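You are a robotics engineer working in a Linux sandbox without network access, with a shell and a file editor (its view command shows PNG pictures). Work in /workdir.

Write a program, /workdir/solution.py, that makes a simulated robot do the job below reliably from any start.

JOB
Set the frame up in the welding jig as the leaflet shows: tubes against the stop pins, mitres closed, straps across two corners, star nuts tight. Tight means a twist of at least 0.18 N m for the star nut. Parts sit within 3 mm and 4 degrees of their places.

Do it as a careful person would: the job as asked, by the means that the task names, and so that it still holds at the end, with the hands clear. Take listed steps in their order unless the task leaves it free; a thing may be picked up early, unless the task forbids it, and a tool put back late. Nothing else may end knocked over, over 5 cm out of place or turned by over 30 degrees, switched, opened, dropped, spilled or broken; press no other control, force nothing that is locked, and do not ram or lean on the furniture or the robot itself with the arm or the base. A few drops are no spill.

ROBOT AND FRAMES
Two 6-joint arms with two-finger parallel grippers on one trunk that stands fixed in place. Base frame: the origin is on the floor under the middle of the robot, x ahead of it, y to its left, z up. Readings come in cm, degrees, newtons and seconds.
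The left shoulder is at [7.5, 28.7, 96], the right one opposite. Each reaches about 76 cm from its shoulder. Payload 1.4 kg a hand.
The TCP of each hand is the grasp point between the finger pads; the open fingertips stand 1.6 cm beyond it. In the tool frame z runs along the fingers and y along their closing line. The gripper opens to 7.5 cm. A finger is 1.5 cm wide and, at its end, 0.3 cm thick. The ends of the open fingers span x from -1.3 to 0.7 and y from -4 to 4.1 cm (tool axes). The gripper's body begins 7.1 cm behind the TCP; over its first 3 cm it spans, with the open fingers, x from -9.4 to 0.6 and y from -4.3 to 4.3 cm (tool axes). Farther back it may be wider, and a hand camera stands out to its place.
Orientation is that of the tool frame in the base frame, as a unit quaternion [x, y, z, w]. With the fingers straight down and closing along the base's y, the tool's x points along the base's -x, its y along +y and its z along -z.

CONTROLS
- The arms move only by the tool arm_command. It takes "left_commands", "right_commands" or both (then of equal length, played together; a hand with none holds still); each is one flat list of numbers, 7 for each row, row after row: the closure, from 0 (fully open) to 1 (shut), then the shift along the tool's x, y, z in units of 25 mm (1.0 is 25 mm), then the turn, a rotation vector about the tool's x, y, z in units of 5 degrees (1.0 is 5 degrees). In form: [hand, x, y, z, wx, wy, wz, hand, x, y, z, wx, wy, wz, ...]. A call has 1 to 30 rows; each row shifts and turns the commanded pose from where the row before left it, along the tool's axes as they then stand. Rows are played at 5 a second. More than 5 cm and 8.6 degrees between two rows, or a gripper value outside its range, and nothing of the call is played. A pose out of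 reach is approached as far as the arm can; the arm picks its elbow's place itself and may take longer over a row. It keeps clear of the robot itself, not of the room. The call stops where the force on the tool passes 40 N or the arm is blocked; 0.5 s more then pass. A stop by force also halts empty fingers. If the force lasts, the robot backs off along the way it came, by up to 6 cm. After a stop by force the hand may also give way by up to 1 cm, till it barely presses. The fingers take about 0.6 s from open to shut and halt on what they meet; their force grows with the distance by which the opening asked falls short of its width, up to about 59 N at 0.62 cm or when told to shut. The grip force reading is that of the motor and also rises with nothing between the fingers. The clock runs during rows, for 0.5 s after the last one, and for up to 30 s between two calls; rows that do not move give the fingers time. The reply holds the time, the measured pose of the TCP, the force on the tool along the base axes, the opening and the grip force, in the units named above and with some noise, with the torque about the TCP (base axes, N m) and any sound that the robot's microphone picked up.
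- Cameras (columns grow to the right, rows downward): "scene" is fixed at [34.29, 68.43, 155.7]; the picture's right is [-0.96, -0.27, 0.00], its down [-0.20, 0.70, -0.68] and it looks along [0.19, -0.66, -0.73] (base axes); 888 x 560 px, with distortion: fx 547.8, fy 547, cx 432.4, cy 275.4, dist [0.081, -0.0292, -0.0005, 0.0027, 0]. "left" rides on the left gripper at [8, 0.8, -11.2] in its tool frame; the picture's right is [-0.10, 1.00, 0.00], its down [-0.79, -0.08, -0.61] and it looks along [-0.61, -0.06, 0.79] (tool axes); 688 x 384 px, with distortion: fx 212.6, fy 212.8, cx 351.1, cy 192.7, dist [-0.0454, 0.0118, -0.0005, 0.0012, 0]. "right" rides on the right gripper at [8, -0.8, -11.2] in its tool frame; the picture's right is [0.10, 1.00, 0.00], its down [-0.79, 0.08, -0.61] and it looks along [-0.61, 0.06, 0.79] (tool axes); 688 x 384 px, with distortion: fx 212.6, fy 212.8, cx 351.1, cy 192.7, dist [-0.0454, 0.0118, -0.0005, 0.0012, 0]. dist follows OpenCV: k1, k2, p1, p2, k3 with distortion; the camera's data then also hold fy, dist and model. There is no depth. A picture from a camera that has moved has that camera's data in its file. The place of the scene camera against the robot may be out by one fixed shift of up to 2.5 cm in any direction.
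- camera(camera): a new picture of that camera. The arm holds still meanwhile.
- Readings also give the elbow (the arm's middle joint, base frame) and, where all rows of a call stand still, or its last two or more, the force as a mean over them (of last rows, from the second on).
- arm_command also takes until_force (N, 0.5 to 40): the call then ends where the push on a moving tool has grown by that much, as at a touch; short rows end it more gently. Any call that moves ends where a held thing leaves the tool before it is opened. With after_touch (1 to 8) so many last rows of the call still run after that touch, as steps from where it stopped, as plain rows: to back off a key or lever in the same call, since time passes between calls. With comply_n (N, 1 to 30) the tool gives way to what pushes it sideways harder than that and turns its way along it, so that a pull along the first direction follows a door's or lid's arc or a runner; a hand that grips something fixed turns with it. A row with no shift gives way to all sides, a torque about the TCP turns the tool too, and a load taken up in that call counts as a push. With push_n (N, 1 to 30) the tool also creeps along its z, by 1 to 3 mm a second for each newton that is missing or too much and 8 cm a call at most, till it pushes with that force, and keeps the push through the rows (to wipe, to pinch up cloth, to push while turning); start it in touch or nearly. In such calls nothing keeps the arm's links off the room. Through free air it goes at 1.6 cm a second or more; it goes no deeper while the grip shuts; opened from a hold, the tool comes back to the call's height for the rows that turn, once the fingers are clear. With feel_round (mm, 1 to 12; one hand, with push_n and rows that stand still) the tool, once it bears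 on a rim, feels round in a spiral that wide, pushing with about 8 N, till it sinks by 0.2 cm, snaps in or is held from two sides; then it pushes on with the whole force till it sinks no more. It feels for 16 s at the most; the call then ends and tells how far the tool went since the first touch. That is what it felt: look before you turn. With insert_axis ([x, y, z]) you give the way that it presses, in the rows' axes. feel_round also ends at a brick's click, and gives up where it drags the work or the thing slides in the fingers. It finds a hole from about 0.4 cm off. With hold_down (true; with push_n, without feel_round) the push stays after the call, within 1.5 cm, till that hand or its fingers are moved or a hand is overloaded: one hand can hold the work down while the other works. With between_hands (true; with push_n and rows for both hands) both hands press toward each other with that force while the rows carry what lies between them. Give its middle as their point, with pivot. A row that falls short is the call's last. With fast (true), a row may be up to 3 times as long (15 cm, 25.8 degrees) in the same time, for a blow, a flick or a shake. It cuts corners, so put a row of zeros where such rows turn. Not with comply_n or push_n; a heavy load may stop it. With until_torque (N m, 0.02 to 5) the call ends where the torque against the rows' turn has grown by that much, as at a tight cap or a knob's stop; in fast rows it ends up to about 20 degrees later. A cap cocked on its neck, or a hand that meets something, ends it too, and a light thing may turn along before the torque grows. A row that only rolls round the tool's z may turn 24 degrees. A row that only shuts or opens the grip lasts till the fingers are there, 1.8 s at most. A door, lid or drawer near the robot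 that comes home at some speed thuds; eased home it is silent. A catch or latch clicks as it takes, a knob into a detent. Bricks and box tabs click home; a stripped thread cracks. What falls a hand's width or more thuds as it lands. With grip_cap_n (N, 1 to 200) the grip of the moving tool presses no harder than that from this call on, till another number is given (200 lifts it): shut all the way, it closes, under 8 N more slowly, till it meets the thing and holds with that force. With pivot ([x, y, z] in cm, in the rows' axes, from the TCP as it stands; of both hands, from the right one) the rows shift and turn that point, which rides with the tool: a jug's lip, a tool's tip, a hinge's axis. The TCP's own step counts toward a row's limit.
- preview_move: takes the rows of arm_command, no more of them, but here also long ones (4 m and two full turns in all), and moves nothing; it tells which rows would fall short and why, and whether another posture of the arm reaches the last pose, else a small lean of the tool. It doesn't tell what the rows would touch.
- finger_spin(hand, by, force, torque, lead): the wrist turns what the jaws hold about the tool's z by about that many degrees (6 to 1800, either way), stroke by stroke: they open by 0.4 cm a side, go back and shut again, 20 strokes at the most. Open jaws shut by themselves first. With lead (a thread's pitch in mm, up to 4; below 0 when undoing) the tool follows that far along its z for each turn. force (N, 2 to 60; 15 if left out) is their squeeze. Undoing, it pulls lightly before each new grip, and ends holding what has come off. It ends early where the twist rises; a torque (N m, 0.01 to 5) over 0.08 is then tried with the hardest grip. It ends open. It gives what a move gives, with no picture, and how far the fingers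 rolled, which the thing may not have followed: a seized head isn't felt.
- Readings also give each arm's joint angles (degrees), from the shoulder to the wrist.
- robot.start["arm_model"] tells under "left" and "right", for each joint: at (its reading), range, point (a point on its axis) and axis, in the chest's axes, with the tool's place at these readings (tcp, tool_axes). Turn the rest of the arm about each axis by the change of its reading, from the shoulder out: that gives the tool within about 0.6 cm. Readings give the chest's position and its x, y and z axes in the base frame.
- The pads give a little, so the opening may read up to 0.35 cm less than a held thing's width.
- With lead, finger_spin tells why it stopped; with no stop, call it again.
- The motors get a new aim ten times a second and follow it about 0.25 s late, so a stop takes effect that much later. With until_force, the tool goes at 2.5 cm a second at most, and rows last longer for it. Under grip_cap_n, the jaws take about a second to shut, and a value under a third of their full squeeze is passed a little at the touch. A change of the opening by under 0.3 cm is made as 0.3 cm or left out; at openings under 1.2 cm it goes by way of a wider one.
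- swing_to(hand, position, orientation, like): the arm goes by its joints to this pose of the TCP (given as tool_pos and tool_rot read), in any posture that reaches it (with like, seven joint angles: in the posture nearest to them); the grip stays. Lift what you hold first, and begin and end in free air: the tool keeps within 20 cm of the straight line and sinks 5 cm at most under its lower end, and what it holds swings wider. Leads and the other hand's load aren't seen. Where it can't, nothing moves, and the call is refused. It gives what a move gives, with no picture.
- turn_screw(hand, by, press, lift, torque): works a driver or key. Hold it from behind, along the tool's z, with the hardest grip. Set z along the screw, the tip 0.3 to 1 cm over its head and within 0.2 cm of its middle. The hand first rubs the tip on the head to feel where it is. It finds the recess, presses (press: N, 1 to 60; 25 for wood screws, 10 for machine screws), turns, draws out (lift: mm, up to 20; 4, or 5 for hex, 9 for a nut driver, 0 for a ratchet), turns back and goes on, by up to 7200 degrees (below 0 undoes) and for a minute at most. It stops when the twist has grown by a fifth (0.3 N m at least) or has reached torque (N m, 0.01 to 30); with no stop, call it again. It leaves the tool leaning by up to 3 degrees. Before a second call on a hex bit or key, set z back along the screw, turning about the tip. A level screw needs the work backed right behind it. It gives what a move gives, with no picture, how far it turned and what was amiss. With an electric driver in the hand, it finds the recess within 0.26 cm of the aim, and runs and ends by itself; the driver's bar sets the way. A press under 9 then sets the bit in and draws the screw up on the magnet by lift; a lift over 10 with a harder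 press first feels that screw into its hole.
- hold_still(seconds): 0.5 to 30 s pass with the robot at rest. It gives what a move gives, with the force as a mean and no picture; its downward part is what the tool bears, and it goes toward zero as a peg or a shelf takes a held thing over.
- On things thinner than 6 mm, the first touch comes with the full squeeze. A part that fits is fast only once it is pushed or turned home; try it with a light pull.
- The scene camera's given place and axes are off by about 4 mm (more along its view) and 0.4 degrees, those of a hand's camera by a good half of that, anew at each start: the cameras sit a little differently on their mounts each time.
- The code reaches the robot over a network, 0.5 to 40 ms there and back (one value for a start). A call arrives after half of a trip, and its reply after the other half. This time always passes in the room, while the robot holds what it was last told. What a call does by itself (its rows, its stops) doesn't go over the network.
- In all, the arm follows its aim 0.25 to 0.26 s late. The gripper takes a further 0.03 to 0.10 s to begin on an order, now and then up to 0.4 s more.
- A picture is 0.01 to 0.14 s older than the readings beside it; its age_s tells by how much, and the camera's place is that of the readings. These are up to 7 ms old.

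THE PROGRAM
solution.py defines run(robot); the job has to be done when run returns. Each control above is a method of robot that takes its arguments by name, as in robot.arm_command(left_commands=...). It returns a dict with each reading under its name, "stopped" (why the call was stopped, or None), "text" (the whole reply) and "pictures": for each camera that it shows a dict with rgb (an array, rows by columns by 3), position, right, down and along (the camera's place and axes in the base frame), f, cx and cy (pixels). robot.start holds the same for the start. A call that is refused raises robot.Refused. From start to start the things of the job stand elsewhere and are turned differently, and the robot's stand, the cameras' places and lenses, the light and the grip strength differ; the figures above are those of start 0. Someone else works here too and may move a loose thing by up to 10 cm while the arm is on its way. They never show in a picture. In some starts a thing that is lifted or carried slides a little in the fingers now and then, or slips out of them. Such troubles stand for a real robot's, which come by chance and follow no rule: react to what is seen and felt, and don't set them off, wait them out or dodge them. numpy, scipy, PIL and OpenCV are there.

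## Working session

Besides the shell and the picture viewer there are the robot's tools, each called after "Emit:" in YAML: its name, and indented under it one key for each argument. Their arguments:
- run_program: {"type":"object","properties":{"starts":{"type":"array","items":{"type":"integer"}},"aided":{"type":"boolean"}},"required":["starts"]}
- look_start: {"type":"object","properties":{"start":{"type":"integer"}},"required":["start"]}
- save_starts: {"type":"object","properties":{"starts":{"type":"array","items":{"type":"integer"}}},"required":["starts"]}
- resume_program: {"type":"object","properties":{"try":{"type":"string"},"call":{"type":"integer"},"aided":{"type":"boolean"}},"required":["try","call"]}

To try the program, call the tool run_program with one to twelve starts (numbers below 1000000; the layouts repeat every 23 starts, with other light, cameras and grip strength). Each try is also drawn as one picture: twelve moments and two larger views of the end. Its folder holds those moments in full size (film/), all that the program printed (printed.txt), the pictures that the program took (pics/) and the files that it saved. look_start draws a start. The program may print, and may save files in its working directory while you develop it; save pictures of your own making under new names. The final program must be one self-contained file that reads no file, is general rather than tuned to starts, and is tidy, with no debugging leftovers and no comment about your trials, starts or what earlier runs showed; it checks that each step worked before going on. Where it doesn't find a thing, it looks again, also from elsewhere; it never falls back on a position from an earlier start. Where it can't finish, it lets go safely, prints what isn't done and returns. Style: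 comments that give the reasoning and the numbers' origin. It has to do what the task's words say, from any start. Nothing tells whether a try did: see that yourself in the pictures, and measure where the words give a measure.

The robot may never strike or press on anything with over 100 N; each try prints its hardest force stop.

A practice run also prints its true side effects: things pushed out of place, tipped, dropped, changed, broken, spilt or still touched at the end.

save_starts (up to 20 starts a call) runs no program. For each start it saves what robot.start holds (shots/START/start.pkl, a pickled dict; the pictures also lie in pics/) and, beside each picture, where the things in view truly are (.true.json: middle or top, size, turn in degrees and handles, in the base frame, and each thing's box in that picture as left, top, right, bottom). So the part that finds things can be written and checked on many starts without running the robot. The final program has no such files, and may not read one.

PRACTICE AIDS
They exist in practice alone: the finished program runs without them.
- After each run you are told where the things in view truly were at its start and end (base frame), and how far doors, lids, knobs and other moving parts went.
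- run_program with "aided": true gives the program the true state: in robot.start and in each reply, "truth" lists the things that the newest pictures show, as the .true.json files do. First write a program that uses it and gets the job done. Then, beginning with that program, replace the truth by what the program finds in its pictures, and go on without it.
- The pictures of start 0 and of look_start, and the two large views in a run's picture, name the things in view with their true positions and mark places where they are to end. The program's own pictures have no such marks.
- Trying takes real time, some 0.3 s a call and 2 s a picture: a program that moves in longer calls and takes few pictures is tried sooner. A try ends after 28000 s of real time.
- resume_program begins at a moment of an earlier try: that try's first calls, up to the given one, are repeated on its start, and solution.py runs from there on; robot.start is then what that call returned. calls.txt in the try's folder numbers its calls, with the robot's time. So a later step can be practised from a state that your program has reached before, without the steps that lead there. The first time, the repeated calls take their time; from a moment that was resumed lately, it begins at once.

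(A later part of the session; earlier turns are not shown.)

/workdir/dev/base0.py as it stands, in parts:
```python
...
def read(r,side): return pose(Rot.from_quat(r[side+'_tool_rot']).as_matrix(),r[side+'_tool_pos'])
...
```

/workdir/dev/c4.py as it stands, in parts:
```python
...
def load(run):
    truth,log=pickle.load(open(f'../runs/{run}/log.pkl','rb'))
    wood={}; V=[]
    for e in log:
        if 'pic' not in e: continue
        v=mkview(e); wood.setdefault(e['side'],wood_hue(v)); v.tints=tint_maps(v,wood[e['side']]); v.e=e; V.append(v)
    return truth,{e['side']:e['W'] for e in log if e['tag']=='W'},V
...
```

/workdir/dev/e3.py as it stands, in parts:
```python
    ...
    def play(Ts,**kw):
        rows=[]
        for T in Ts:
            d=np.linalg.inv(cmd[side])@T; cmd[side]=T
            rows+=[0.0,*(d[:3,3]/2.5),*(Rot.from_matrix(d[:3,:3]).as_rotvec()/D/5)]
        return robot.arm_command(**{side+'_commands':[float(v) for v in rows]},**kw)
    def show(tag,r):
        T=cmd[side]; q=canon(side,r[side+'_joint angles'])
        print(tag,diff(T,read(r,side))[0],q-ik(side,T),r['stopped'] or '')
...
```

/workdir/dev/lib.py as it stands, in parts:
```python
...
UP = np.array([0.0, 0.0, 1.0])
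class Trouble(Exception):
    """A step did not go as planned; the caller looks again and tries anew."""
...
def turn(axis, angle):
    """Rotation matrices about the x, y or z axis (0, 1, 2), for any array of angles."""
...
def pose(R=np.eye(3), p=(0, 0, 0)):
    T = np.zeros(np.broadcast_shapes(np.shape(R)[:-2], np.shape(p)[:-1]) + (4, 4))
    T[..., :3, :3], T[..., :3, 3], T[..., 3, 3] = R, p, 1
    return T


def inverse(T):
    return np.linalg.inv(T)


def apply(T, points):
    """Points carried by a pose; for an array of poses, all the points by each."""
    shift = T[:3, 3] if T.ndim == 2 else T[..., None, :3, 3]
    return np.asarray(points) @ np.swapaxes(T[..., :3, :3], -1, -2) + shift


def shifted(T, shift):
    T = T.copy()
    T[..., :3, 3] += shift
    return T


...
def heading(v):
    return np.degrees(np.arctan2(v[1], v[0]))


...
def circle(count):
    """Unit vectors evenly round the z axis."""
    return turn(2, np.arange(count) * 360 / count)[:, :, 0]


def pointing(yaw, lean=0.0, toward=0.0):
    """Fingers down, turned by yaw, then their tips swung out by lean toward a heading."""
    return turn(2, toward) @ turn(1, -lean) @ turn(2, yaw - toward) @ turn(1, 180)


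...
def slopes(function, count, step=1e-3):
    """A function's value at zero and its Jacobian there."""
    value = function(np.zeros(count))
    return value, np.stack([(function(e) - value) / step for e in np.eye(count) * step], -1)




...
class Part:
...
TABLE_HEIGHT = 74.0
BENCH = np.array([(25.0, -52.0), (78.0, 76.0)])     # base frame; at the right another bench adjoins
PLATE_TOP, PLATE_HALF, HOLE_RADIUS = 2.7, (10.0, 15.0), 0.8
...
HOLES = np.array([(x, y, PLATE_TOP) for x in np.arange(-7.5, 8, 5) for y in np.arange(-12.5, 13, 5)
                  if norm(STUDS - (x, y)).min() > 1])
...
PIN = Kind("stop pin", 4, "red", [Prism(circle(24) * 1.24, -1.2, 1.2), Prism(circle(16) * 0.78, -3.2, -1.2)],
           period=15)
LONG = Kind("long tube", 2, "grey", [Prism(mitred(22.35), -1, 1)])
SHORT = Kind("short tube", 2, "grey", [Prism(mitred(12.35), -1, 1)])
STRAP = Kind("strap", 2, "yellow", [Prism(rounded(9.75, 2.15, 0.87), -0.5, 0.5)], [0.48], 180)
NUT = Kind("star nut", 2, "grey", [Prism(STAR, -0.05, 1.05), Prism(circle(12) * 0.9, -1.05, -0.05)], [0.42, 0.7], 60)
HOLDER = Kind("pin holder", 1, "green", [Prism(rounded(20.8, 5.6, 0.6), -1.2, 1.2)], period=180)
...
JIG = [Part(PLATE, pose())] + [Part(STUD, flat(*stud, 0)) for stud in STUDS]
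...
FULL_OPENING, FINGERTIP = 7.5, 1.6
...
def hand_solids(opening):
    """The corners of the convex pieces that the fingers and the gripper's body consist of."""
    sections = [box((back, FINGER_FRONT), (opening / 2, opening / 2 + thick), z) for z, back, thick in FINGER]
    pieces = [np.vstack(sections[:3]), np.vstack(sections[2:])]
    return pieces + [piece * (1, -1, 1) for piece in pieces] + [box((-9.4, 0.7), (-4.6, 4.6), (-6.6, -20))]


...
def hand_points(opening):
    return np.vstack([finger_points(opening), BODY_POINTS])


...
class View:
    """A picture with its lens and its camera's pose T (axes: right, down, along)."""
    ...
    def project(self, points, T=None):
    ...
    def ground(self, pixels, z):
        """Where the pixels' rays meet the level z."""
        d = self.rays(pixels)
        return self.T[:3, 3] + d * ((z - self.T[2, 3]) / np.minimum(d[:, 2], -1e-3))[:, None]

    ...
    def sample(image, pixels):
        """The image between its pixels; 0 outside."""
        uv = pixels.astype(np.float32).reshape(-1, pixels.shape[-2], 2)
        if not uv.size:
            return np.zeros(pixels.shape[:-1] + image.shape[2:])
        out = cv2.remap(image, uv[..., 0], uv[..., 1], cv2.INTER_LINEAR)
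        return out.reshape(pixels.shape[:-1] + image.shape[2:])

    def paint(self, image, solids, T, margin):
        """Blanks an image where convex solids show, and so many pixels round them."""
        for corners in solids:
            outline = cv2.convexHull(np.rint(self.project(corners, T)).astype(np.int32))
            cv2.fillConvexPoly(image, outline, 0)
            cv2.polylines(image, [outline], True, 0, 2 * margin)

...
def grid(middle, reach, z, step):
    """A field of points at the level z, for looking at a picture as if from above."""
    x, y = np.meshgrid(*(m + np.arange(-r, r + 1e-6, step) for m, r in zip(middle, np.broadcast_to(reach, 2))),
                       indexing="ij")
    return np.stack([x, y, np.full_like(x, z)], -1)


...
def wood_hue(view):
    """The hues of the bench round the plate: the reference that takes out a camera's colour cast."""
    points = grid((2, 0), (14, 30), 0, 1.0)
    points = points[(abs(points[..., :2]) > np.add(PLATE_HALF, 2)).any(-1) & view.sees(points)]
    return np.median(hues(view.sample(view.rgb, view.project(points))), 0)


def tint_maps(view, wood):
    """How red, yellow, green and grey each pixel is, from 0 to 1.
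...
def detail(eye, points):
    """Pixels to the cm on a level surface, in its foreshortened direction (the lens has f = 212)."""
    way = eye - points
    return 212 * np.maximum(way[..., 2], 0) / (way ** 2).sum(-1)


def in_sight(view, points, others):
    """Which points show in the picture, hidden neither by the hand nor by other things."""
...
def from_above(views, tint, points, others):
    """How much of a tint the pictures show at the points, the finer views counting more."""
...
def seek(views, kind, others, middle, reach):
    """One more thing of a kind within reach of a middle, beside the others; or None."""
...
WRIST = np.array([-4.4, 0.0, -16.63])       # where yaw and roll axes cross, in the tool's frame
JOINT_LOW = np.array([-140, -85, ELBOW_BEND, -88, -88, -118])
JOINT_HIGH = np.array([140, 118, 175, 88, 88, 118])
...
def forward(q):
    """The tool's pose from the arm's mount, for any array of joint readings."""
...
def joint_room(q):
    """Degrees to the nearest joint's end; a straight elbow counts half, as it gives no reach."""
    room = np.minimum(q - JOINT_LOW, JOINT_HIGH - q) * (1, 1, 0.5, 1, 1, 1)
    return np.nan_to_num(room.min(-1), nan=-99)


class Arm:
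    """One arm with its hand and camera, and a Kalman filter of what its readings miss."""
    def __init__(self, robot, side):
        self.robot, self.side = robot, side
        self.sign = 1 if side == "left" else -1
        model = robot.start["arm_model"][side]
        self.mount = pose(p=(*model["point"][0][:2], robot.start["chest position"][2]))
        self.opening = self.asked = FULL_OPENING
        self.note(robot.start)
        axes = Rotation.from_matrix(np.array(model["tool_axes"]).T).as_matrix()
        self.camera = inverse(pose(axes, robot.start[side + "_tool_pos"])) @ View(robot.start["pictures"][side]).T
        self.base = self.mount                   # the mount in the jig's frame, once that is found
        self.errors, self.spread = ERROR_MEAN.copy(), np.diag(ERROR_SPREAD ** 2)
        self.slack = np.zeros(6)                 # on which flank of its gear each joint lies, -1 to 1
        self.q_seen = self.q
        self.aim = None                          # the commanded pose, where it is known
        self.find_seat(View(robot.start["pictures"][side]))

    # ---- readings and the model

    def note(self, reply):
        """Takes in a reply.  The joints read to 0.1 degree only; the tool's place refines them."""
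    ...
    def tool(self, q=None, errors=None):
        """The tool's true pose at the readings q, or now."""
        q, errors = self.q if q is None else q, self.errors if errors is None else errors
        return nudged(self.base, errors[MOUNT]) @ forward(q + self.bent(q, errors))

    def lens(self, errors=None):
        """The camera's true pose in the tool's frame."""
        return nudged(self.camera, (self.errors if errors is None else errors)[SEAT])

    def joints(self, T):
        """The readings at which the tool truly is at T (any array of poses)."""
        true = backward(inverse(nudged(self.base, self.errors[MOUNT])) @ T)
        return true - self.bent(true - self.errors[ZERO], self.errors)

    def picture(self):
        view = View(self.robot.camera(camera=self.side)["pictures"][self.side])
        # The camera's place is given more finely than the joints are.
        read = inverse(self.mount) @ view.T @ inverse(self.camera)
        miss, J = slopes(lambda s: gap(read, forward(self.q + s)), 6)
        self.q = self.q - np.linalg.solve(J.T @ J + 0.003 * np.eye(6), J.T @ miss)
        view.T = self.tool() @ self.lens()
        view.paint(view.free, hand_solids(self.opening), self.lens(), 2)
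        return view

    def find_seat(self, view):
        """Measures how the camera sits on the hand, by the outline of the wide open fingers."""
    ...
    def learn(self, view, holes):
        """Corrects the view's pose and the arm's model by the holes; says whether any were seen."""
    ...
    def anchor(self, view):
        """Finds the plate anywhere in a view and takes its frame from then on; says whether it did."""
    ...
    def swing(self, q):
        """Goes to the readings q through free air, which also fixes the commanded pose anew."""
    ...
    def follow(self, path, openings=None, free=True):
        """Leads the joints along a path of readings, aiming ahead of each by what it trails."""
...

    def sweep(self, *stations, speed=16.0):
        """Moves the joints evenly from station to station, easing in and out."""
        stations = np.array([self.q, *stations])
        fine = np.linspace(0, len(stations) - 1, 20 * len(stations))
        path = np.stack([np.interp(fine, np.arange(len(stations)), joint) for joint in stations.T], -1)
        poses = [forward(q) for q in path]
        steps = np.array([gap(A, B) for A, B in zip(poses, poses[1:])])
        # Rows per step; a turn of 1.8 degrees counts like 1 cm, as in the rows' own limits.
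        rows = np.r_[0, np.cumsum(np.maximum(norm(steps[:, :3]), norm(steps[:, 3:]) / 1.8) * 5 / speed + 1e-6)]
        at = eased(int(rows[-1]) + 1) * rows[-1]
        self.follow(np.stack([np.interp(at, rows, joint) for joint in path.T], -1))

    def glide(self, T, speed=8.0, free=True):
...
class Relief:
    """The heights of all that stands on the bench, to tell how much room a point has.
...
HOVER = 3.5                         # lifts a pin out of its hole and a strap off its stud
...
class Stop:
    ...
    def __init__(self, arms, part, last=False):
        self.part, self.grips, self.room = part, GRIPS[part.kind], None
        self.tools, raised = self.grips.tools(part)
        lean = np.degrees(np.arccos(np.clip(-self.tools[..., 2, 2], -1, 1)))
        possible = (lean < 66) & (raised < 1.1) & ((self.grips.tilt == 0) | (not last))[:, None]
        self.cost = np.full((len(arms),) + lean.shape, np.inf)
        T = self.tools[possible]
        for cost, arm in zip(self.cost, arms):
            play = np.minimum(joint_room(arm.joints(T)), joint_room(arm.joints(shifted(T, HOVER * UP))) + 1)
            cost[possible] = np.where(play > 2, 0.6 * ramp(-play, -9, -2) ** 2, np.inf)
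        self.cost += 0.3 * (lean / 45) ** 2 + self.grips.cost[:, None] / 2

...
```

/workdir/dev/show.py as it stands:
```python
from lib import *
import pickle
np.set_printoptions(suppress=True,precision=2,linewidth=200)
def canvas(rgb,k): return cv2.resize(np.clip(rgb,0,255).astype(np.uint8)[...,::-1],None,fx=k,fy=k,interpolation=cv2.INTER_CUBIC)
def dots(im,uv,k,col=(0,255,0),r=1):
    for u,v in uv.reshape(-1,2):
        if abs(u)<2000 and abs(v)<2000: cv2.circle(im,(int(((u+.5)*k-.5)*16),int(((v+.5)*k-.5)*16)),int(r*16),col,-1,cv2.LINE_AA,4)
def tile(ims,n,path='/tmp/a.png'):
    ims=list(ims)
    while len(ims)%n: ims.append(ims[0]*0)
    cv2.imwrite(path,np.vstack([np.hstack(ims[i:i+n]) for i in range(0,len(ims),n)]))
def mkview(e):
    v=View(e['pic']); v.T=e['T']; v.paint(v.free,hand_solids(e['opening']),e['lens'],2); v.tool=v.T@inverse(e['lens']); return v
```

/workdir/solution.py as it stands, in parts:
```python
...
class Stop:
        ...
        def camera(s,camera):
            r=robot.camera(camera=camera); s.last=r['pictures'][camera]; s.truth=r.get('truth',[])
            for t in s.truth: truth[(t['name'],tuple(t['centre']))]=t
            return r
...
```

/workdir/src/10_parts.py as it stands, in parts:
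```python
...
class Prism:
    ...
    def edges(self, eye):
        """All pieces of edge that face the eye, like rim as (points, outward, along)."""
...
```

```bash
cd /workdir/dev; python3 - <<'E'
from show import *
st=pickle.load(open(f'../shots/0/start.pkl','rb')); v=View(st['pictures']['scene'])
print(v.project(np.array([[6,30,96.],[6,30,90],[6,30,85],[6,30,80]])))
for z in (80,84,88,92,96): print(z,v.ground([(650,152),(631,555)],z))
st=pickle.load(open(f'../shots/5/start.pkl','rb')); v=View(st['pictures']['scene'])
for z in (80,84,88,92,96): print(z,v.ground([((858-533)/.6,(600-336)/.6),((965-533)/.6,(618-336)/.6)],z))
st=pickle.load(open(f'../shots/4/start.pkl','rb')); v=View(st['pictures']['scene'])
for z in (80,84,88,92,96): print(z,v.ground([(335/.6,(606-336)/.6),(488/.6,(657-336)/.6)],z))
print(st['arm_model']['left'])
E
python3 c4.py 013_start6 013_start8 2>&1 | grep -E "pin|=="
```

```text
[[769.28 449.45]
 [747.23 472.2 ]
 [731.01 489.04]
 [716.44 504.27]]
80 [[ 15.48 -52.31  80.  ]
 [ 16.57  39.71  80.  ]]
84 [[ 16.48 -45.93  84.  ]
 [ 17.51  41.22  84.  ]]
88 [[ 17.47 -39.55  88.  ]
 [ 18.45  42.74  88.  ]]
92 [[ 18.46 -33.17  92.  ]
 [ 19.38  44.26  92.  ]]
96 [[ 19.46 -26.79  96.  ]
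 [ 20.32  45.78  96.  ]]
80 [[ 15.    42.17  80.  ]
 [-10.33  40.81  80.  ]]
84 [[15.47 44.31 84.  ]
 [-8.48 43.02 84.  ]]
88 [[15.94 46.44 88.  ]
 [-6.64 45.23 88.  ]]
92 [[16.41 48.58 92.  ]
 [-4.79 47.44 92.  ]]
96 [[16.87 50.71 96.  ]
 [-2.94 49.64 96.  ]]
80 [[ 17.84  38.39  80.  ]
 [-14.63  32.32  80.  ]]
84 [[ 16.46  41.89  84.  ]
 [-14.44  36.11  84.  ]]
88 [[ 15.08  45.39  88.  ]
 [-14.25  39.91  88.  ]]
92 [[ 13.7   48.89  92.  ]
 [-14.06  43.7   92.  ]]
96 [[ 12.32  52.38  96.  ]
 [-13.87  47.49  96.  ]]
{'at': [28.2, 11.24, 0.0, 82.67, 85.88, 89.49, 27.82], 'range': [[-148.0, 173.0], [-88.0, 118.0], [0.0, 0.0], [2.0, 175.0], [-88.0, 88.0], [2.0, 178.0], [-118.0, 118.0]], 'point': [[6.0, 30.0, -4.09], [7.76, 29.05, 0.0], [7.76, 29.05, 0.0], [12.3, 26.62, 25.89], [34.2, 14.88, 30.21], [37.71, 13.0, 22.82], [34.22, 14.83, 19.28]], 'axis': [[0.0, 0.0, -1.0], [0.4725, 0.8813, 0.0], [0.0, 0.0, 0.0], [0.4725, 0.8813, 0.0], [0.4725, 0.8813, 0.0], [0.8813, -0.4725, 0.0037], [0.001, 0.0097, 1.0]], 'slides': [False, False, False, False, False, False, False], 'tcp': [29.81, 14.74, 6.18], 'tool_axes': [[-1.0, 0.0066, 0.0009], [0.0066, 0.9999, -0.0097], [-0.001, -0.0097, -1.0]]}
== 013_start6
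pin holder  [  7.58 -28.62   1.12] fit 0.80 seen 417 tilt 0 yaw 90 0.3 | stop pin  [-2.46 -0.21] 0 -90.0
pin holder none 0.2
stop pin  [ 16.97 -29.33   3.5 ] fit 0.65 seen 260 tilt 0 yaw -1 0.9 | red stop  [-2.56 -0.29] 0 169.0
stop pin  [ 19.18 -20.93   3.4 ] fit 0.58 seen 268 tilt 1 yaw 179 1.0 | red stop  [ 1.21 -0.62] 90 83.0
stop pin  [ 16.46 -20.76   1.38] fit 0.51 seen 340 tilt 90 yaw -11 1.0 | red stop  [-2.53 -0.29] 90 83.0
stop pin  [ 14.35 -17.31   1.33] fit 0.50 seen 337 tilt 90 yaw -26 0.7 | red stop  [-2.51 -0.28] 90 -117.0
stop pin none 0.3
== 013_start8
pin holder  [  7.52 -28.7    1.26] fit 0.87 seen 379 tilt 0 yaw 91 0.3 | stop pin  [-0.79  0.23] 0 -90.0
pin holder none 0.2
stop pin  [ 18.46 -32.71   3.31] fit 0.77 seen 271 tilt 0 yaw 11 0.9 | red stop  [-0.71  0.3 ] 0 -146.0
stop pin  [ 14.94 -43.55   3.24] fit 0.75 seen 248 tilt 0 yaw -17 1.0 | red stop  [-0.54  0.14] 0 124.0
stop pin  [  2.33 -19.34   1.33] fit 0.69 seen 288 tilt 90 yaw 0 1.1 | red stop  [-0.88  0.24] 90 174.0
stop pin  [  0.38 -23.78   1.38] fit 0.64 seen 240 tilt 90 yaw -147 0.9 | red stop  [-0.87  0.22] 90 -65.0
stop pin none 0.3
```

```bash
cd /workdir; python3 - <<'E'
p='src/30_arm.py'; s=open(p).read()
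s=s.replace('''        self.aim = None                          # the commanded pose, where it is known
''','''        self.aim = None                          # the commanded pose, where it is known
        self.load = None                         # the held part, with its pose in the tool's frame
        self.wood = None                         # the bench's hues in this camera
''')
s=s.replace('''    def picture(self):
        view''','''    def play(self, T):
        """How many degrees of joint travel are left at any array of tool poses; below 0 out of reach."""
        # The slab that carries the arms ends 10 cm ahead of their mounts; the other arm waits 60 cm aside.
        ahead = apply(inverse(self.base) @ T, [WRIST, self.camera[:3, 3], (0, 0, 0)])
        clear = (ahead[..., 0] > (17, 14, 18)).all(-1) & (self.sign * ahead[..., 2, 1] > -50)
        return np.where(clear, joint_room(self.joints(T)), -99)

    def picture(self):
        view''')
s=s.replace('''        poses = [forward(q) for q in path]
''','''        poses = forward(path)
''')
s=s.replace('''    def sweep(self, *stations, speed=16.0):
        """Moves the joints evenly from station to station, easing in and out."""''','''    def sweep(self, *stations, opening=None, speed=20.0):
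        """Moves the joints evenly from station to station, easing in and out; opens on the way."""''')
s=s.replace('''        self.follow(np.stack([np.interp(at, rows, joint) for joint in path.T], -1))
''','''        self.follow(np.stack([np.interp(at, rows, joint) for joint in path.T], -1), opening)
''')
open(p,'w').write(s)
p='src/40_plan.py'; s=open(p).read()
s=s.replace("play = np.minimum(joint_room(arm.joints(T)), joint_room(arm.joints(shifted(T, HOVER * UP))) + 1)","play = np.minimum(arm.play(T), arm.play(shifted(T, HOVER * UP)) + 1)")
open(p,'w').write(s)
E
cat > src/50_bench.py <<'E'
# ---------------------------------------------------------------- keeping track of the bench

CRUISE = 9.0        # hand and load travel this high: the studs, the tallest things, reach 7.4


class Bench:
    """Both arms, and what they have seen on the bench."""

    def __init__(self, robot):
        self.arms = [Arm(robot, side) for side in ("left", "right")]
        self.parts = []                     # the loose things that rest somewhere, as last seen
        self.backdrop = np.zeros(grid((0, 0), Relief.REACH, 0, Relief.STEP).shape[:2], np.float32)
        self.busy = None                    # the arm that is over the bench
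        self.chance = np.random.default_rng(0)

    def others(self, part=None):
        return JIG + [other for other in self.parts if other is not part]

    def relief(self, without=None):
        return Relief(self.others(without), self.backdrop)

    def spots(self, step, z=0.0, inset=0.0):
        """A field of points over the bench."""
        points = grid(BENCH.mean(0), np.ptp(BENCH, axis=0) / 2 - inset, TABLE_HEIGHT + z, step)
        return apply(self.arms[0].base @ inverse(self.arms[0].mount), points.reshape(-1, 3))

    # ---- getting about

    @staticmethod
    def waiting(arm):
        """Drawn in, raised and swivelled 45 degrees away from the other arm."""
        return np.array([45.0 * arm.sign, 5, 92, 75, 0, 0])

    def park(self):
        if self.busy:
            self.travel(self.busy, self.waiting(self.busy))
            self.busy = None

    def headroom(self, arm, q):
        """How far hand and load are over the bench, or over the leaflet less 5 cm, at the readings q."""
        points = hand_points(max(arm.opening, arm.asked))[::3]
        if arm.load:
            points = np.vstack([points, apply(arm.load.T, arm.load.kind.prisms[-1].corners)])
        points = apply(arm.tool(q), points)
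        cells = Relief.cells(points)
        return (points[..., 2] - np.maximum(self.backdrop[cells[..., 0], cells[..., 1]] - 5, 0)).min(-1)

    def raised(self, arm, q, extra):
        """Readings with the hand lifted to cruising height, and by extra up and back, by shoulder and elbow."""
        place = forward(q)[:3, 3]
        goal = place + extra * (UP - 0.7 * turn(2, q[0])[:, 0])
        for _ in range(4):
            goal = goal + UP * max(CRUISE - self.headroom(arm, q) - (goal - forward(q)[:3, 3])[2], 0)
            miss, J = slopes(lambda s: forward(q + np.r_[0, s, 0, 0, 0])[:3, 3] - goal, 2)
            q = np.clip(q - np.r_[0, np.linalg.solve(J.T @ J + 1e-4 * np.eye(2), J.T @ miss), 0, 0, 0],
                        JOINT_LOW + 1, JOINT_HIGH - 1)
        return q

    def travel(self, arm, q, opening=None):
        """Lifts the hand, takes it across and lowers it to the readings q; the other arm makes way."""
        if self.busy is not arm:
            self.park()
            self.busy = arm
        for extra in (0, 2, 5, 9, 14, 20):
            start, end = self.raised(arm, arm.q, extra), self.raised(arm, q, extra)
            if self.headroom(arm, np.linspace(start, end, 30)).min() > CRUISE - 1:
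                break
        arm.sweep(start, end, q, opening=opening)

    # ---- looking

    def look(self, arm):
        """A picture, with its pose and the arm's model corrected by the holes that it shows."""
        view = arm.picture()
        things = self.others()[1:] + ([Part(arm.load.kind, arm.tool() @ arm.load.T)] if arm.load else [])
        rims = (HOLES[:, None] + HOLE_RADIUS * circle(6)).reshape(-1, 3)
        arm.learn(view, HOLES[in_sight(view, rims, things).reshape(-1, 6).mean(1) > 0.8])
        if arm.wood is None:
            arm.wood = wood_hue(view)
        view.tints = tint_maps(view, arm.wood)
        return view

    def look_at(self, arm, points, had, enough):
        """Takes the picture that adds most to the detail in which the points have been seen.

        had holds that detail and is brought up to date; beyond enough nothing counts as a gain.
        """
        count = 2500
        yaw, lean, roll, distance = self.chance.uniform((-40, 0, -110, 8), (40, 50, 110, 32), (count, 4)).T
        aims = points[self.chance.integers(len(points), size=count)] + self.chance.normal(0, 3, (count, 3)) * (1, 1, 0)
        outward = heading((aims - arm.base[:3, 3]).T)
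        R = pointing(outward + roll, lean, outward + yaw)
        T = pose(R, aims - R[..., 2] * distance[:, None])
        T = T[(arm.play(T) > 4) & (T[:, 2, 3] < 32)]
        T = T[self.headroom(arm, arm.joints(T)) > CRUISE]
        if not len(T):
            return None

        def shown(cameras, points):
            seen = arm.field.sample(arm.field.free, arm.field.project(apply(inverse(cameras), points), pose()))
            return seen * detail(cameras[:, None, :3, 3], points)

        cameras = T @ arm.lens()
        gain = np.maximum(np.minimum(shown(cameras, points), enough) - had, 0).sum(1)
        gain *= 1 + np.minimum(shown(cameras, HOLES).sum(1) / 50, 1)       # holes in sight fix the pose
        self.travel(arm, arm.joints(T[gain.argmax()]), FULL_OPENING)
        view = self.look(arm)
        np.maximum(had, shown(view.T[None], points)[0], out=had)
        return view

    def find_jig(self, arm):
        """Looks along the bench till the plate is found, then at its holes from several sides."""
        for x, y in ((46, 12), (46, 27), (46, -3), (56, 12), (38, 12), (46, 42), (46, -18)):
            outward = heading((x, y) - arm.mount[:2, 3])
            R = pointing(outward, np.arange(0, 60, 3), outward)
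            T = pose(R, (x, y, TABLE_HEIGHT) - R @ (0, 0, 28))
            q = arm.joints(T[(joint_room(arm.joints(T)) > 4).argmax()])
            self.park() if self.busy is not arm else None
            self.busy = arm
            arm.sweep(q)
            if arm.anchor(arm.picture()):
                return [self.look(arm)] + [self.look_at(arm, HOLES, had, 9) for had in [np.zeros(len(HOLES))] * 2]
        raise Trouble("the jig's plate was not found")

    def find_leaflet(self, views):
        """Takes all that is broad and not wooden behind the plate for the leaflet, which leans back 20 degrees."""
        points = grid((0, 0), Relief.REACH, 0, Relief.STEP)
        pale = from_above(views, "grey", points, []) * (points[..., 0] > PLATE_HALF[0] + 5) * (abs(points[..., 1]) < 35)
        broad = ndimage.maximum_filter(ndimage.uniform_filter(pale, 27) > 0.65, 21)
        self.backdrop = np.minimum(np.maximum.accumulate(broad).cumsum(0) * Relief.STEP * 2.7, 27).astype(np.float32)

    def missing(self):
        return [kind for kind in (HOLDER, LONG, SHORT, STRAP, NUT, PIN)
                for _ in range(kind.count - sum(part.kind is kind for part in self.parts))]

    def pick_out(self, views, middle, reach):
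        """Adds the missing things that the views show."""
        for kind in dict.fromkeys(self.missing()):
            while kind in self.missing() and (part := seek(views, kind, self.others(), middle, reach)):
                self.parts.append(part)

    def survey(self):
        views = []
        for arm in self.arms:
            arm.swing(self.waiting(arm))
        for arm in self.arms:
            views += self.find_jig(arm)
            self.find_leaflet(views)
            points = self.spots(3, 1.5, 2)
            points = points[(arm.sign * points[:, 1] > 10) & (abs(points[:, 1]) < 52)]
            had = np.zeros(len(points))
            views += [self.look_at(arm, points, had, 5) for _ in range(5)]
        self.find_leaflet(views)
        self.views = views
        self.pick_out(views, (5, 0), (27, 58))


E
python3 - <<'E'
p='/workdir/src/30_arm.py'; s=open(p).read()
s=s.replace('''        self.find_seat(View(robot.start["pictures"][side]))
''','''        self.find_seat(View(robot.start["pictures"][side]))
        self.field = View(robot.start["pictures"][side])         # what the camera sees past the open hand
        self.field.paint(self.field.free, hand_solids(FULL_OPENING), self.lens(), 6)
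        self.field.free = ndimage.minimum_filter(self.field.free, 15, mode="constant")
''')
open(p,'w').write(s)
E
cat > dev/spy.py <<'E'
import pickle,time
np.set_printoptions(suppress=True,precision=2,linewidth=200)
LOG=[]; TRUTH={}
class Spy:
    def __init__(s,robot): s.r=robot; s.start=robot.start; s.Refused=robot.Refused; s.n=0; s.truth=[]
    def __getattr__(s,k):
        f=getattr(s.r,k)
        def g(**kw):
            s.n+=1; r=f(**kw); s.reply=r
            if k=='camera':
                s.last=r['pictures'][kw['camera']]; s.truth=r.get('truth',[])
            return r
        return g
_look=Bench.look
def _spy_look(self,arm):
    v=_look(self,arm); r=arm.robot
    pic=dict(r.last); pic['rgb']=cv2.imencode('.png',pic['rgb'])[1] if KEEP else None
    LOG.append(dict(n=r.n,side=arm.side,pic=pic,T=v.T,lens=arm.lens(),opening=arm.opening,truth=r.truth,holes=getattr(v,'holes',0),
        parts=[(p.kind.name,p.T) for p in self.parts],load=arm.load and (arm.load.kind.name,arm.load.T),wood=arm.wood,q=arm.q))
    v.n=r.n
    return v
Bench.look=_spy_look; KEEP=True
def dump(): pickle.dump(LOG,open('log.pkl','wb'))
E
cat > dev/f1.py <<'E'
def run(robot):
    b=Bench(Spy(robot)); t0=time.process_time()
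    try:
        b.survey()
        for p in b.parts: print(p.kind.name,p.place,round(p.fit,2),p.seen,round(p.T[2,2],2))
        print('missing',[k.name for k in b.missing()],'cpu',time.process_time()-t0, [getattr(v,'holes',0) for v in b.views])
        cv2.imwrite('backdrop.png',b.backdrop*9); b.park()
    finally: dump()
E
cat > dev/build.sh <<'E'
#!/bin/bash
# build.sh [main-file]: library + spy + given main (or the real one)
cd /workdir
if [ -n "$1" ]; then cat src/[0-8]*.py dev/spy.py "$@" > solution.py; else cat src/*.py > solution.py; fi
cat src/[0-8]*.py > dev/lib.py
python3 -m py_compile solution.py
E
dev/build.sh dev/f1.py
```

```text
(no output)
```

Emit:
run_program:
  starts: [11]
  aided: true

```text
start 11: the program crashed; ended at 22 s after 20 calls; force stops 0; side effects: none; picture: runs/014_start11/film.png
truly, at the start (base frame, cm): red stop pin middle [59.4, 9.4, 76.2], turned 171.0 degrees; red stop pin middle [62.9, 0.2, 76.2], turned -164.0 degrees; red stop pin middle [48.5, -5.7, 76.7], turned -90.0 degrees; red stop pin middle [58.2, -7.8, 76.2], turned -78.0 degrees; long mitred tube middle [59.6, 54.1, 75.0], turned 155.0 degrees; long mitred tube middle [45.4, 52.0, 75.0], turned -92.0 degrees; short mitred tube middle [30.9, 61.6, 75.0], turned 170.0 degrees; short mitred tube middle [35.6, 48.6, 75.0], turned -62.0 degrees; corner strap middle [30.0, 8.2, 74.5], turned 27.0 degrees; corner strap middle [40.9, 0.0, 74.5], turned -99.0 degrees; star nut middle [28.9, -6.3, 75.0], turned -148.0 degrees; star nut middle [42.0, -10.7, 75.0], turned 4.0 degrees; large gear wheel middle [42.5, -67.2, 74.8], turned -90.0 degrees; long gear shaft middle [51.5, -67.8, 78.3], turned -90.0 degrees
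truly, at the end (base frame, cm): red stop pin middle [59.4, 9.4, 76.2], turned 171.0 degrees; red stop pin middle [62.9, 0.2, 76.2], turned -164.0 degrees; red stop pin middle [48.5, -5.7, 76.7], turned -90.0 degrees; red stop pin middle [58.2, -7.8, 76.2], turned -78.0 degrees; long mitred tube middle [59.6, 54.1, 75.0], turned 155.0 degrees; long mitred tube middle [45.4, 52.0, 75.0], turned -92.0 degrees; short mitred tube middle [30.9, 61.6, 75.0], turned 170.0 degrees; short mitred tube middle [35.6, 48.6, 75.0], turned -62.0 degrees; corner strap middle [30.0, 8.2, 74.5], turned 27.0 degrees; corner strap middle [40.9, 0.0, 74.5], turned -99.0 degrees; star nut middle [42.0, -10.7, 75.0], turned 4.0 degrees; large gear wheel middle [42.5, -67.2, 74.8], turned -90.0 degrees; welding jig leaflet middle [79.0, 25.3, 87.3], turned -92.0 degrees; long gear shaft middle [51.5, -67.8, 78.3], turned -90.0 degrees; large gear wheel middle [42.5, -76.7, 74.8], turned -90.0 degrees; short gear shaft middle [51.5, -73.0, 77.5], turned -90.0 degrees
Traceback (most recent call last):
  File "solution.py", line 861, in send
    reply = self.note(self.robot.arm_command(
                      ~~~~~~~~~~~~~~~~~~~~~~^
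  File "solution.py", line 1254, in g
    s.n+=1; r=f(**kw); s.reply=r
              ~^^^^^^
Refused: row 11 steps farther than a row can; nothing moved

During handling of the above exception, another exception occurred:

Traceback (most recent call last):
  File "solution.py", line 1272, in run
    b.survey()
    ~~~~~~~~^^
  File "solution.py", line 1240, in survey
    views += [self.look_at(arm, points, had, 5) for _ in range(5)]
              ~~~~~~~~~~~~^^^^^^^^^^^^^^^^^^^^^
  File "solution.py", line 1194, in look_at
    self.travel(arm, arm.joints(T[gain.argmax()]), FULL_OPENING)
    ~~~~~~~~~~~^^^^^^^^^^^^^^^^^^^^^^^^^^^^^^^^^^^^^^^^^^^^^^^^^
  File "solution.py", line 1156, in travel
    arm.sweep(start, end, q, opening=opening)
    ~~~~~~~~~^^^^^^^^^^^^^^^^^^^^^^^^^^^^^^^^
  File "solution.py", line 897, in sweep
    self.follow(np.stack([np.interp(at, rows, joint) for joint in path.T], -1), opening)
    ~~~~~~~~~~~^^^^^^^^^^^^^^^^^^^^^^^^^^^^^^^^^^^^^^^^^^^^^^^^^^^^^^^^^^^^^^^^^^^^^^^^^
  File "solution.py", line 883, in follow
    self.send(np.clip([*aims, aims[-1], path[-1]], JOINT_LOW + 0.3, JOINT_HIGH - 0.3), openings)
    ~~~~~~~~~^^^^^^^^^^^^^^^^^^^^^^^^^^^^^^^^^^^^^^^^^^^^^^^^^^^^^^^^^^^^^^^^^^^^^^^^^^^^^^^^^^^
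  File "solution.py", line 865, in send
    raise Trouble(f"the {self.side} arm refused a move: {refusal}")
<run_path>.Trouble: the left arm refused a move: row 11 steps farther than a row can; nothing moved
```

```bash
cd /workdir; sed -i 's/opening=None, speed=20.0/opening=None, speed=15.0/' src/30_arm.py; dev/build.sh dev/f1.py
```

```text
(no output)
```

Emit:
run_program:
  starts: [11]
  aided: true

```text
start 11: the program crashed; ended at 95 s after 47 calls; force stops 0; side effects: none; picture: runs/015_start11/film.png
truly, at the start (base frame, cm): red stop pin middle [59.4, 9.4, 76.2], turned 171.0 degrees; red stop pin middle [62.9, 0.2, 76.2], turned -164.0 degrees; red stop pin middle [48.5, -5.7, 76.7], turned -90.0 degrees; red stop pin middle [58.2, -7.8, 76.2], turned -78.0 degrees; long mitred tube middle [59.6, 54.1, 75.0], turned 155.0 degrees; long mitred tube middle [45.4, 52.0, 75.0], turned -92.0 degrees; short mitred tube middle [30.9, 61.6, 75.0], turned 170.0 degrees; short mitred tube middle [35.6, 48.6, 75.0], turned -62.0 degrees; corner strap middle [30.0, 8.2, 74.5], turned 27.0 degrees; corner strap middle [40.9, 0.0, 74.5], turned -99.0 degrees; star nut middle [28.9, -6.3, 75.0], turned -148.0 degrees; star nut middle [42.0, -10.7, 75.0], turned 4.0 degrees; large gear wheel middle [42.5, -67.2, 74.8], turned -90.0 degrees; long gear shaft middle [51.5, -67.8, 78.3], turned -90.0 degrees
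truly, at the end (base frame, cm): red stop pin middle [62.9, 0.2, 76.2], turned -164.0 degrees; red stop pin middle [48.5, -5.7, 76.7], turned -90.0 degrees; red stop pin middle [58.2, -7.8, 76.2], turned -78.0 degrees; long mitred tube middle [59.6, 54.1, 75.0], turned 155.0 degrees; long mitred tube middle [45.4, 52.0, 75.0], turned -92.0 degrees; short mitred tube middle [30.9, 61.6, 75.0], turned 170.0 degrees; short mitred tube middle [35.6, 48.6, 75.0], turned -62.0 degrees; corner strap middle [30.0, 8.2, 74.5], turned 27.0 degrees; corner strap middle [40.9, 0.0, 74.5], turned -99.0 degrees; star nut middle [28.9, -6.3, 75.0], turned -148.0 degrees; star nut middle [42.0, -10.7, 75.0], turned 4.0 degrees; stop pin holder middle [48.5, -3.1, 75.2], turned -90.0 degrees; welding jig leaflet middle [79.0, 25.3, 87.3], turned -92.0 degrees
Traceback (most recent call last):
  File "solution.py", line 1272, in run
    b.survey()
    ~~~~~~~~^^
  File "solution.py", line 1240, in survey
    views += [self.look_at(arm, points, had, 5) for _ in range(5)]
              ~~~~~~~~~~~~^^^^^^^^^^^^^^^^^^^^^
  File "solution.py", line 1195, in look_at
    view = self.look(arm)
  File "solution.py", line 1261, in _spy_look
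    v=_look(self,arm); r=arm.robot
  File "solution.py", line 1165, in look
    arm.learn(view, HOLES[in_sight(view, rims, things).reshape(-1, 6).mean(1) > 0.8])
    ~~~~~~~~~^^^^^^^^^^^^^^^^^^^^^^^^^^^^^^^^^^^^^^^^^^^^^^^^^^^^^^^^^^^^^^^^^^^^^^^^
  File "solution.py", line 811, in learn
    info = sight_plate(view, holes, doubt)
  File "solution.py", line 469, in sight_plate
    holes = holes[view.sees(holes)]
                  ~~~~~~~~~^^^^^^^
  File "solution.py", line 326, in sees
    return self.sample(self.free, self.project(points)) > 0.99
           ~~~~~~~~~~~^^^^^^^^^^^^^^^^^^^^^^^^^^^^^^^^^
  File "solution.py", line 312, in sample
    uv = pixels.astype(np.float32).reshape(-1, pixels.shape[-2], 2)
ValueError: cannot reshape array of size 0 into shape (0,2)
```

```bash
cd /workdir; python3 - <<'E'
p='src/20_view.py'; s=open(p).read()
s=s.replace('''        uv = pixels.astype(np.float32).reshape(-1, pixels.shape[-2], 2)
        if not uv.size:
            return np.zeros(pixels.shape[:-1] + image.shape[2:])
''','''        if not pixels.size:
            return np.zeros(pixels.shape[:-1] + image.shape[2:])
        uv = pixels.astype(np.float32).reshape(-1, pixels.shape[-2], 2)
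''')
open(p,'w').write(s)
E
dev/build.sh dev/f1.py
cat >> dev/show.py <<'E'
KINDS={k.name:k for k in (PIN,LONG,SHORT,STRAP,NUT,HOLDER)}
def loadlog(run):
    import glob
    out=[]
    for e in pickle.load(open(glob.glob(f'/workdir/runs/{run}*/log.pkl')[0],'rb')):
        e['pic']['rgb']=cv2.imdecode(e['pic']['rgb'],1)
        v=mkview(e); v.tints=tint_maps(v,e['wood']); v.e=e; v.n=e['n']; v.parts=[Part(KINDS[k],T) for k,T in e['parts']]
        v.load=e['load'] and Part(KINDS[e['load'][0]],v.tool@e['load'][1]); out.append(v)
    return out
def overlay(v,parts=(),k=1,holes=True):
    im=canvas(v.rgb,k)
    if holes: dots(im,v.project(HOLES),k,(0,255,0),1)
    for p in parts:
        cam=inverse(p.T)@v.T
        pts=np.concatenate([pr.edges(cam[:3,3]) for pr in p.kind.prisms] if p.kind is PIN else [p.kind.prisms[0].rim,p.kind.circles],1)[0]
        dots(im,v.project(pts,cam),k,(255,255,0),.5+.25*k)
    cv2.putText(im,f"{v.n} h{v.e['holes']}",(5,20),0,.6,(0,0,255),2)
    return im
E
```

```text
(no output)
```

Emit:
run_program:
  starts: [11,6]
  aided: true

```text
start 11: the program ran to its end; ended at 110 s after 49 calls; force stops 0; side effects: none; picture: runs/016_start11/film.png
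truly, at the start (base frame, cm): red stop pin middle [59.4, 9.4, 76.2], turned 171.0 degrees; red stop pin middle [62.9, 0.2, 76.2], turned -164.0 degrees; red stop pin middle [48.5, -5.7, 76.7], turned -90.0 degrees; red stop pin middle [58.2, -7.8, 76.2], turned -78.0 degrees; long mitred tube middle [59.6, 54.1, 75.0], turned 155.0 degrees; long mitred tube middle [45.4, 52.0, 75.0], turned -92.0 degrees; short mitred tube middle [30.9, 61.6, 75.0], turned 170.0 degrees; short mitred tube middle [35.6, 48.6, 75.0], turned -62.0 degrees; corner strap middle [30.0, 8.2, 74.5], turned 27.0 degrees; corner strap middle [40.9, 0.0, 74.5], turned -99.0 degrees; star nut middle [28.9, -6.3, 75.0], turned -148.0 degrees; star nut middle [42.0, -10.7, 75.0], turned 4.0 degrees; large gear wheel middle [42.5, -67.2, 74.8], turned -90.0 degrees; long gear shaft middle [51.5, -67.8, 78.3], turned -90.0 degrees
truly, at the end (base frame, cm): red stop pin middle [59.4, 9.4, 76.2], turned 171.0 degrees; red stop pin middle [48.5, -5.7, 76.7], turned -90.0 degrees; red stop pin middle [58.2, -7.8, 76.2], turned -78.0 degrees; long mitred tube middle [59.6, 54.1, 75.0], turned 155.0 degrees; long mitred tube middle [45.4, 52.0, 75.0], turned -92.0 degrees; short mitred tube middle [30.9, 61.6, 75.0], turned 170.0 degrees; short mitred tube middle [35.6, 48.6, 75.0], turned -62.0 degrees; corner strap middle [30.0, 8.2, 74.5], turned 27.0 degrees; corner strap middle [40.9, 0.0, 74.5], turned -99.0 degrees; star nut middle [28.9, -6.3, 75.0], turned -148.0 degrees; star nut middle [42.0, -10.7, 75.0], turned 4.0 degrees; large gear wheel middle [42.5, -67.2, 74.8], turned -90.0 degrees; long gear shaft middle [51.5, -67.8, 78.3], turned -90.0 degrees; large gear wheel middle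 [42.5, -76.7, 74.8], turned -90.0 degrees; short gear shaft middle [51.5, -73.0, 77.5], turned -90.0 degrees; shaft holder middle [51.5, -73.0, 75.2], turned -90.0 degrees
pin holder [  7.45 -28.63   1.34] 0.79 427 1.0
long tube [ 4.37 26.47  1.25] 0.86 369 1.0
long tube [18.62 28.61  1.03] 0.85 317 1.0
short tube [-5.49 23.1   1.23] 0.89 189 1.0
short tube [-10.04  36.1    1.12] 0.82 192 1.0
strap [ -0.13 -25.57   0.65] 0.91 231 1.0
strap [-10.94 -17.31   0.6 ] 0.87 224 1.0
star nut [  0.93 -36.22   1.25] 0.61 227 1.0
star nut [-12.09 -31.72   1.2 ] 0.57 180 1.0
stop pin [  7.47 -31.25   3.87] 0.84 204 1.0
stop pin [ 17.11 -33.33   3.45] 0.75 230 1.0
stop pin [ 18.43 -16.04   3.34] 0.8 253 1.0
stop pin [ 21.81 -25.38   3.44] 0.75 249 1.0
missing [] cpu 12.364325648000001 [18, 19, 11, 9, 11, 22, 12, 0, 22, 18, 19, 20, 13, 20, 18, 18]
[ WARN:0@63.172] global loadsave.cpp:1063 imwrite_ Unsupported depth image for selected encoder is fallbacked to CV_8U.

start 6: the program ran to its end; ended at 99 s after 41 calls; force stops 0; side effects: none; picture: runs/016_start6/film.png
truly, at the start (base frame, cm): red stop pin middle [59.5, 3.7, 75.2], turned -117.0 degrees; red stop pin middle [61.5, -0.1, 75.2], turned 83.0 degrees; red stop pin middle [65.2, -0.4, 76.2], turned -84.0 degrees; red stop pin middle [63.0, -8.8, 76.2], turned 169.0 degrees; long mitred tube middle [56.8, 51.0, 75.0], turned -101.0 degrees; long mitred tube middle [49.4, 53.4, 75.0], turned -86.0 degrees; short mitred tube middle [38.6, 56.3, 75.0], turned 25.0 degrees; short mitred tube middle [40.8, 43.2, 75.0], turned 138.0 degrees; corner strap middle [38.0, -8.1, 74.5], turned -118.0 degrees; corner strap middle [47.7, -3.4, 74.5], turned -86.0 degrees; star nut middle [32.8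, -18.5, 75.0], turned -44.0 degrees; star nut middle [41.1, -16.7, 75.0], turned -98.0 degrees; large gear wheel middle [47.5, -72.2, 74.8], turned -90.0 degrees
truly, at the end (base frame, cm): red stop pin middle [59.5, 3.7, 75.2], turned -117.0 degrees; red stop pin middle [61.5, -0.1, 75.2], turned 83.0 degrees; red stop pin middle [65.2, -0.4, 76.2], turned -84.0 degrees; red stop pin middle [63.0, -8.8, 76.2], turned 169.0 degrees; long mitred tube middle [56.8, 51.0, 75.0], turned -101.0 degrees; long mitred tube middle [49.4, 53.4, 75.0], turned -86.0 degrees; short mitred tube middle [38.6, 56.3, 75.0], turned 25.0 degrees; short mitred tube middle [40.8, 43.2, 75.0], turned 138.0 degrees; corner strap middle [38.0, -8.1, 74.5], turned -118.0 degrees; corner strap middle [47.7, -3.4, 74.5], turned -86.0 degrees; star nut middle [32.8, -18.5, 75.0], turned -44.0 degrees; star nut middle [41.1, -16.7, 75.0], turned -98.0 degrees; large gear wheel middle [47.5, -72.2, 74.8], turned -90.0 degrees; long gear shaft middle [56.5, -72.8, 78.3], turned -90.0 degrees
pin holder [  7.56 -28.55   1.17] 0.66 317 1.0
short tube [-5.18 22.71  1.11] 0.91 186 1.0
short tube [-7.39 35.91  1.15] 0.85 214 1.0
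strap [ -7.96 -28.63   0.6 ] 0.89 232 1.0
strap [  1.7  -23.88   0.52] 0.71 224 1.0
stop pin [ 17.16 -29.26   3.23] 0.56 204 1.0
stop pin [ 19.37 -20.79   3.22] 0.46 247 1.0
stop pin [ 14.44 -17.15   1.24] 0.45 328 0.0
stop pin [ 17.01 -20.7    1.47] 0.44 205 0.86
missing ['long tube', 'long tube', 'star nut', 'star nut'] cpu 11.226411547 [18, 19, 14, 9, 20, 19, 16, 0, 20, 18, 18, 21, 14, 18, 0, 0]
[ WARN:0@55.482] global loadsave.cpp:1063 imwrite_ Unsupported depth image for selected encoder is fallbacked to CV_8U.
```

```bash
cd /workdir/dev; python3 - <<'E'
from show import *
V=loadlog('016_start6')
tile([cv2.resize(overlay(v),None,fx=.72,fy=.72,interpolation=cv2.INTER_AREA) for v in V],4)
for v in V: print(v.n,v.side if hasattr(v,'side') else v.e['side'],v.T[:3,3],v.e['q'].round())
E
```

```text
5 left [-15.3   -1.83  36.68] [-24.  24.  67.  77.   0.   1.]
7 left [-10.2   -4.61  26.48] [-15.  38.  72.  62.  14. -21.]
9 left [ 2.66 12.88 22.61] [-10.  40.  78.  53.   5.  71.]
12 left [ 5.16  5.71 35.35] [  12.   34.   60.   83.    0. -102.]
14 left [-12.97  41.88  34.23] [34. 29. 71. 53. -0. 65.]
16 left [-17.75  31.85  28.29] [34. 36. 73. 71.  3. 27.]
18 left [ 3.28 31.8  29.02] [13. 40. 69. 40. -3. 77.]
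20 left [ 5.3  48.69 23.55] [31. 70. 23. 60. 14. 92.]
24 right [-13.95 -25.43  34.5 ] [46. 42. 42. 75. -0.  0.]
26 right [  2.76 -13.58  24.06] [ 55.  58.  45.  50.  -3. -87.]
29 right [-13.82  -8.54  23.74] [45. 51. 58. 45. -9. 68.]
31 right [-16.26 -33.65  40.47] [ 29.  26.  58.  82. -11.  15.]
33 right [ -0.88 -30.58  26.95] [ 38.  52.  47.  50.  33. -23.]
35 right [-19.1  -26.67  30.24] [32. 20. 92. 62. -1. 55.]
37 right [ 15.11 -35.2   34.32] [ 29.  54.  43.  50.  22. -99.]
39 right [ 22.   -30.3   25.44] [  27.   66.   30.   47.  -14. -109.]
```

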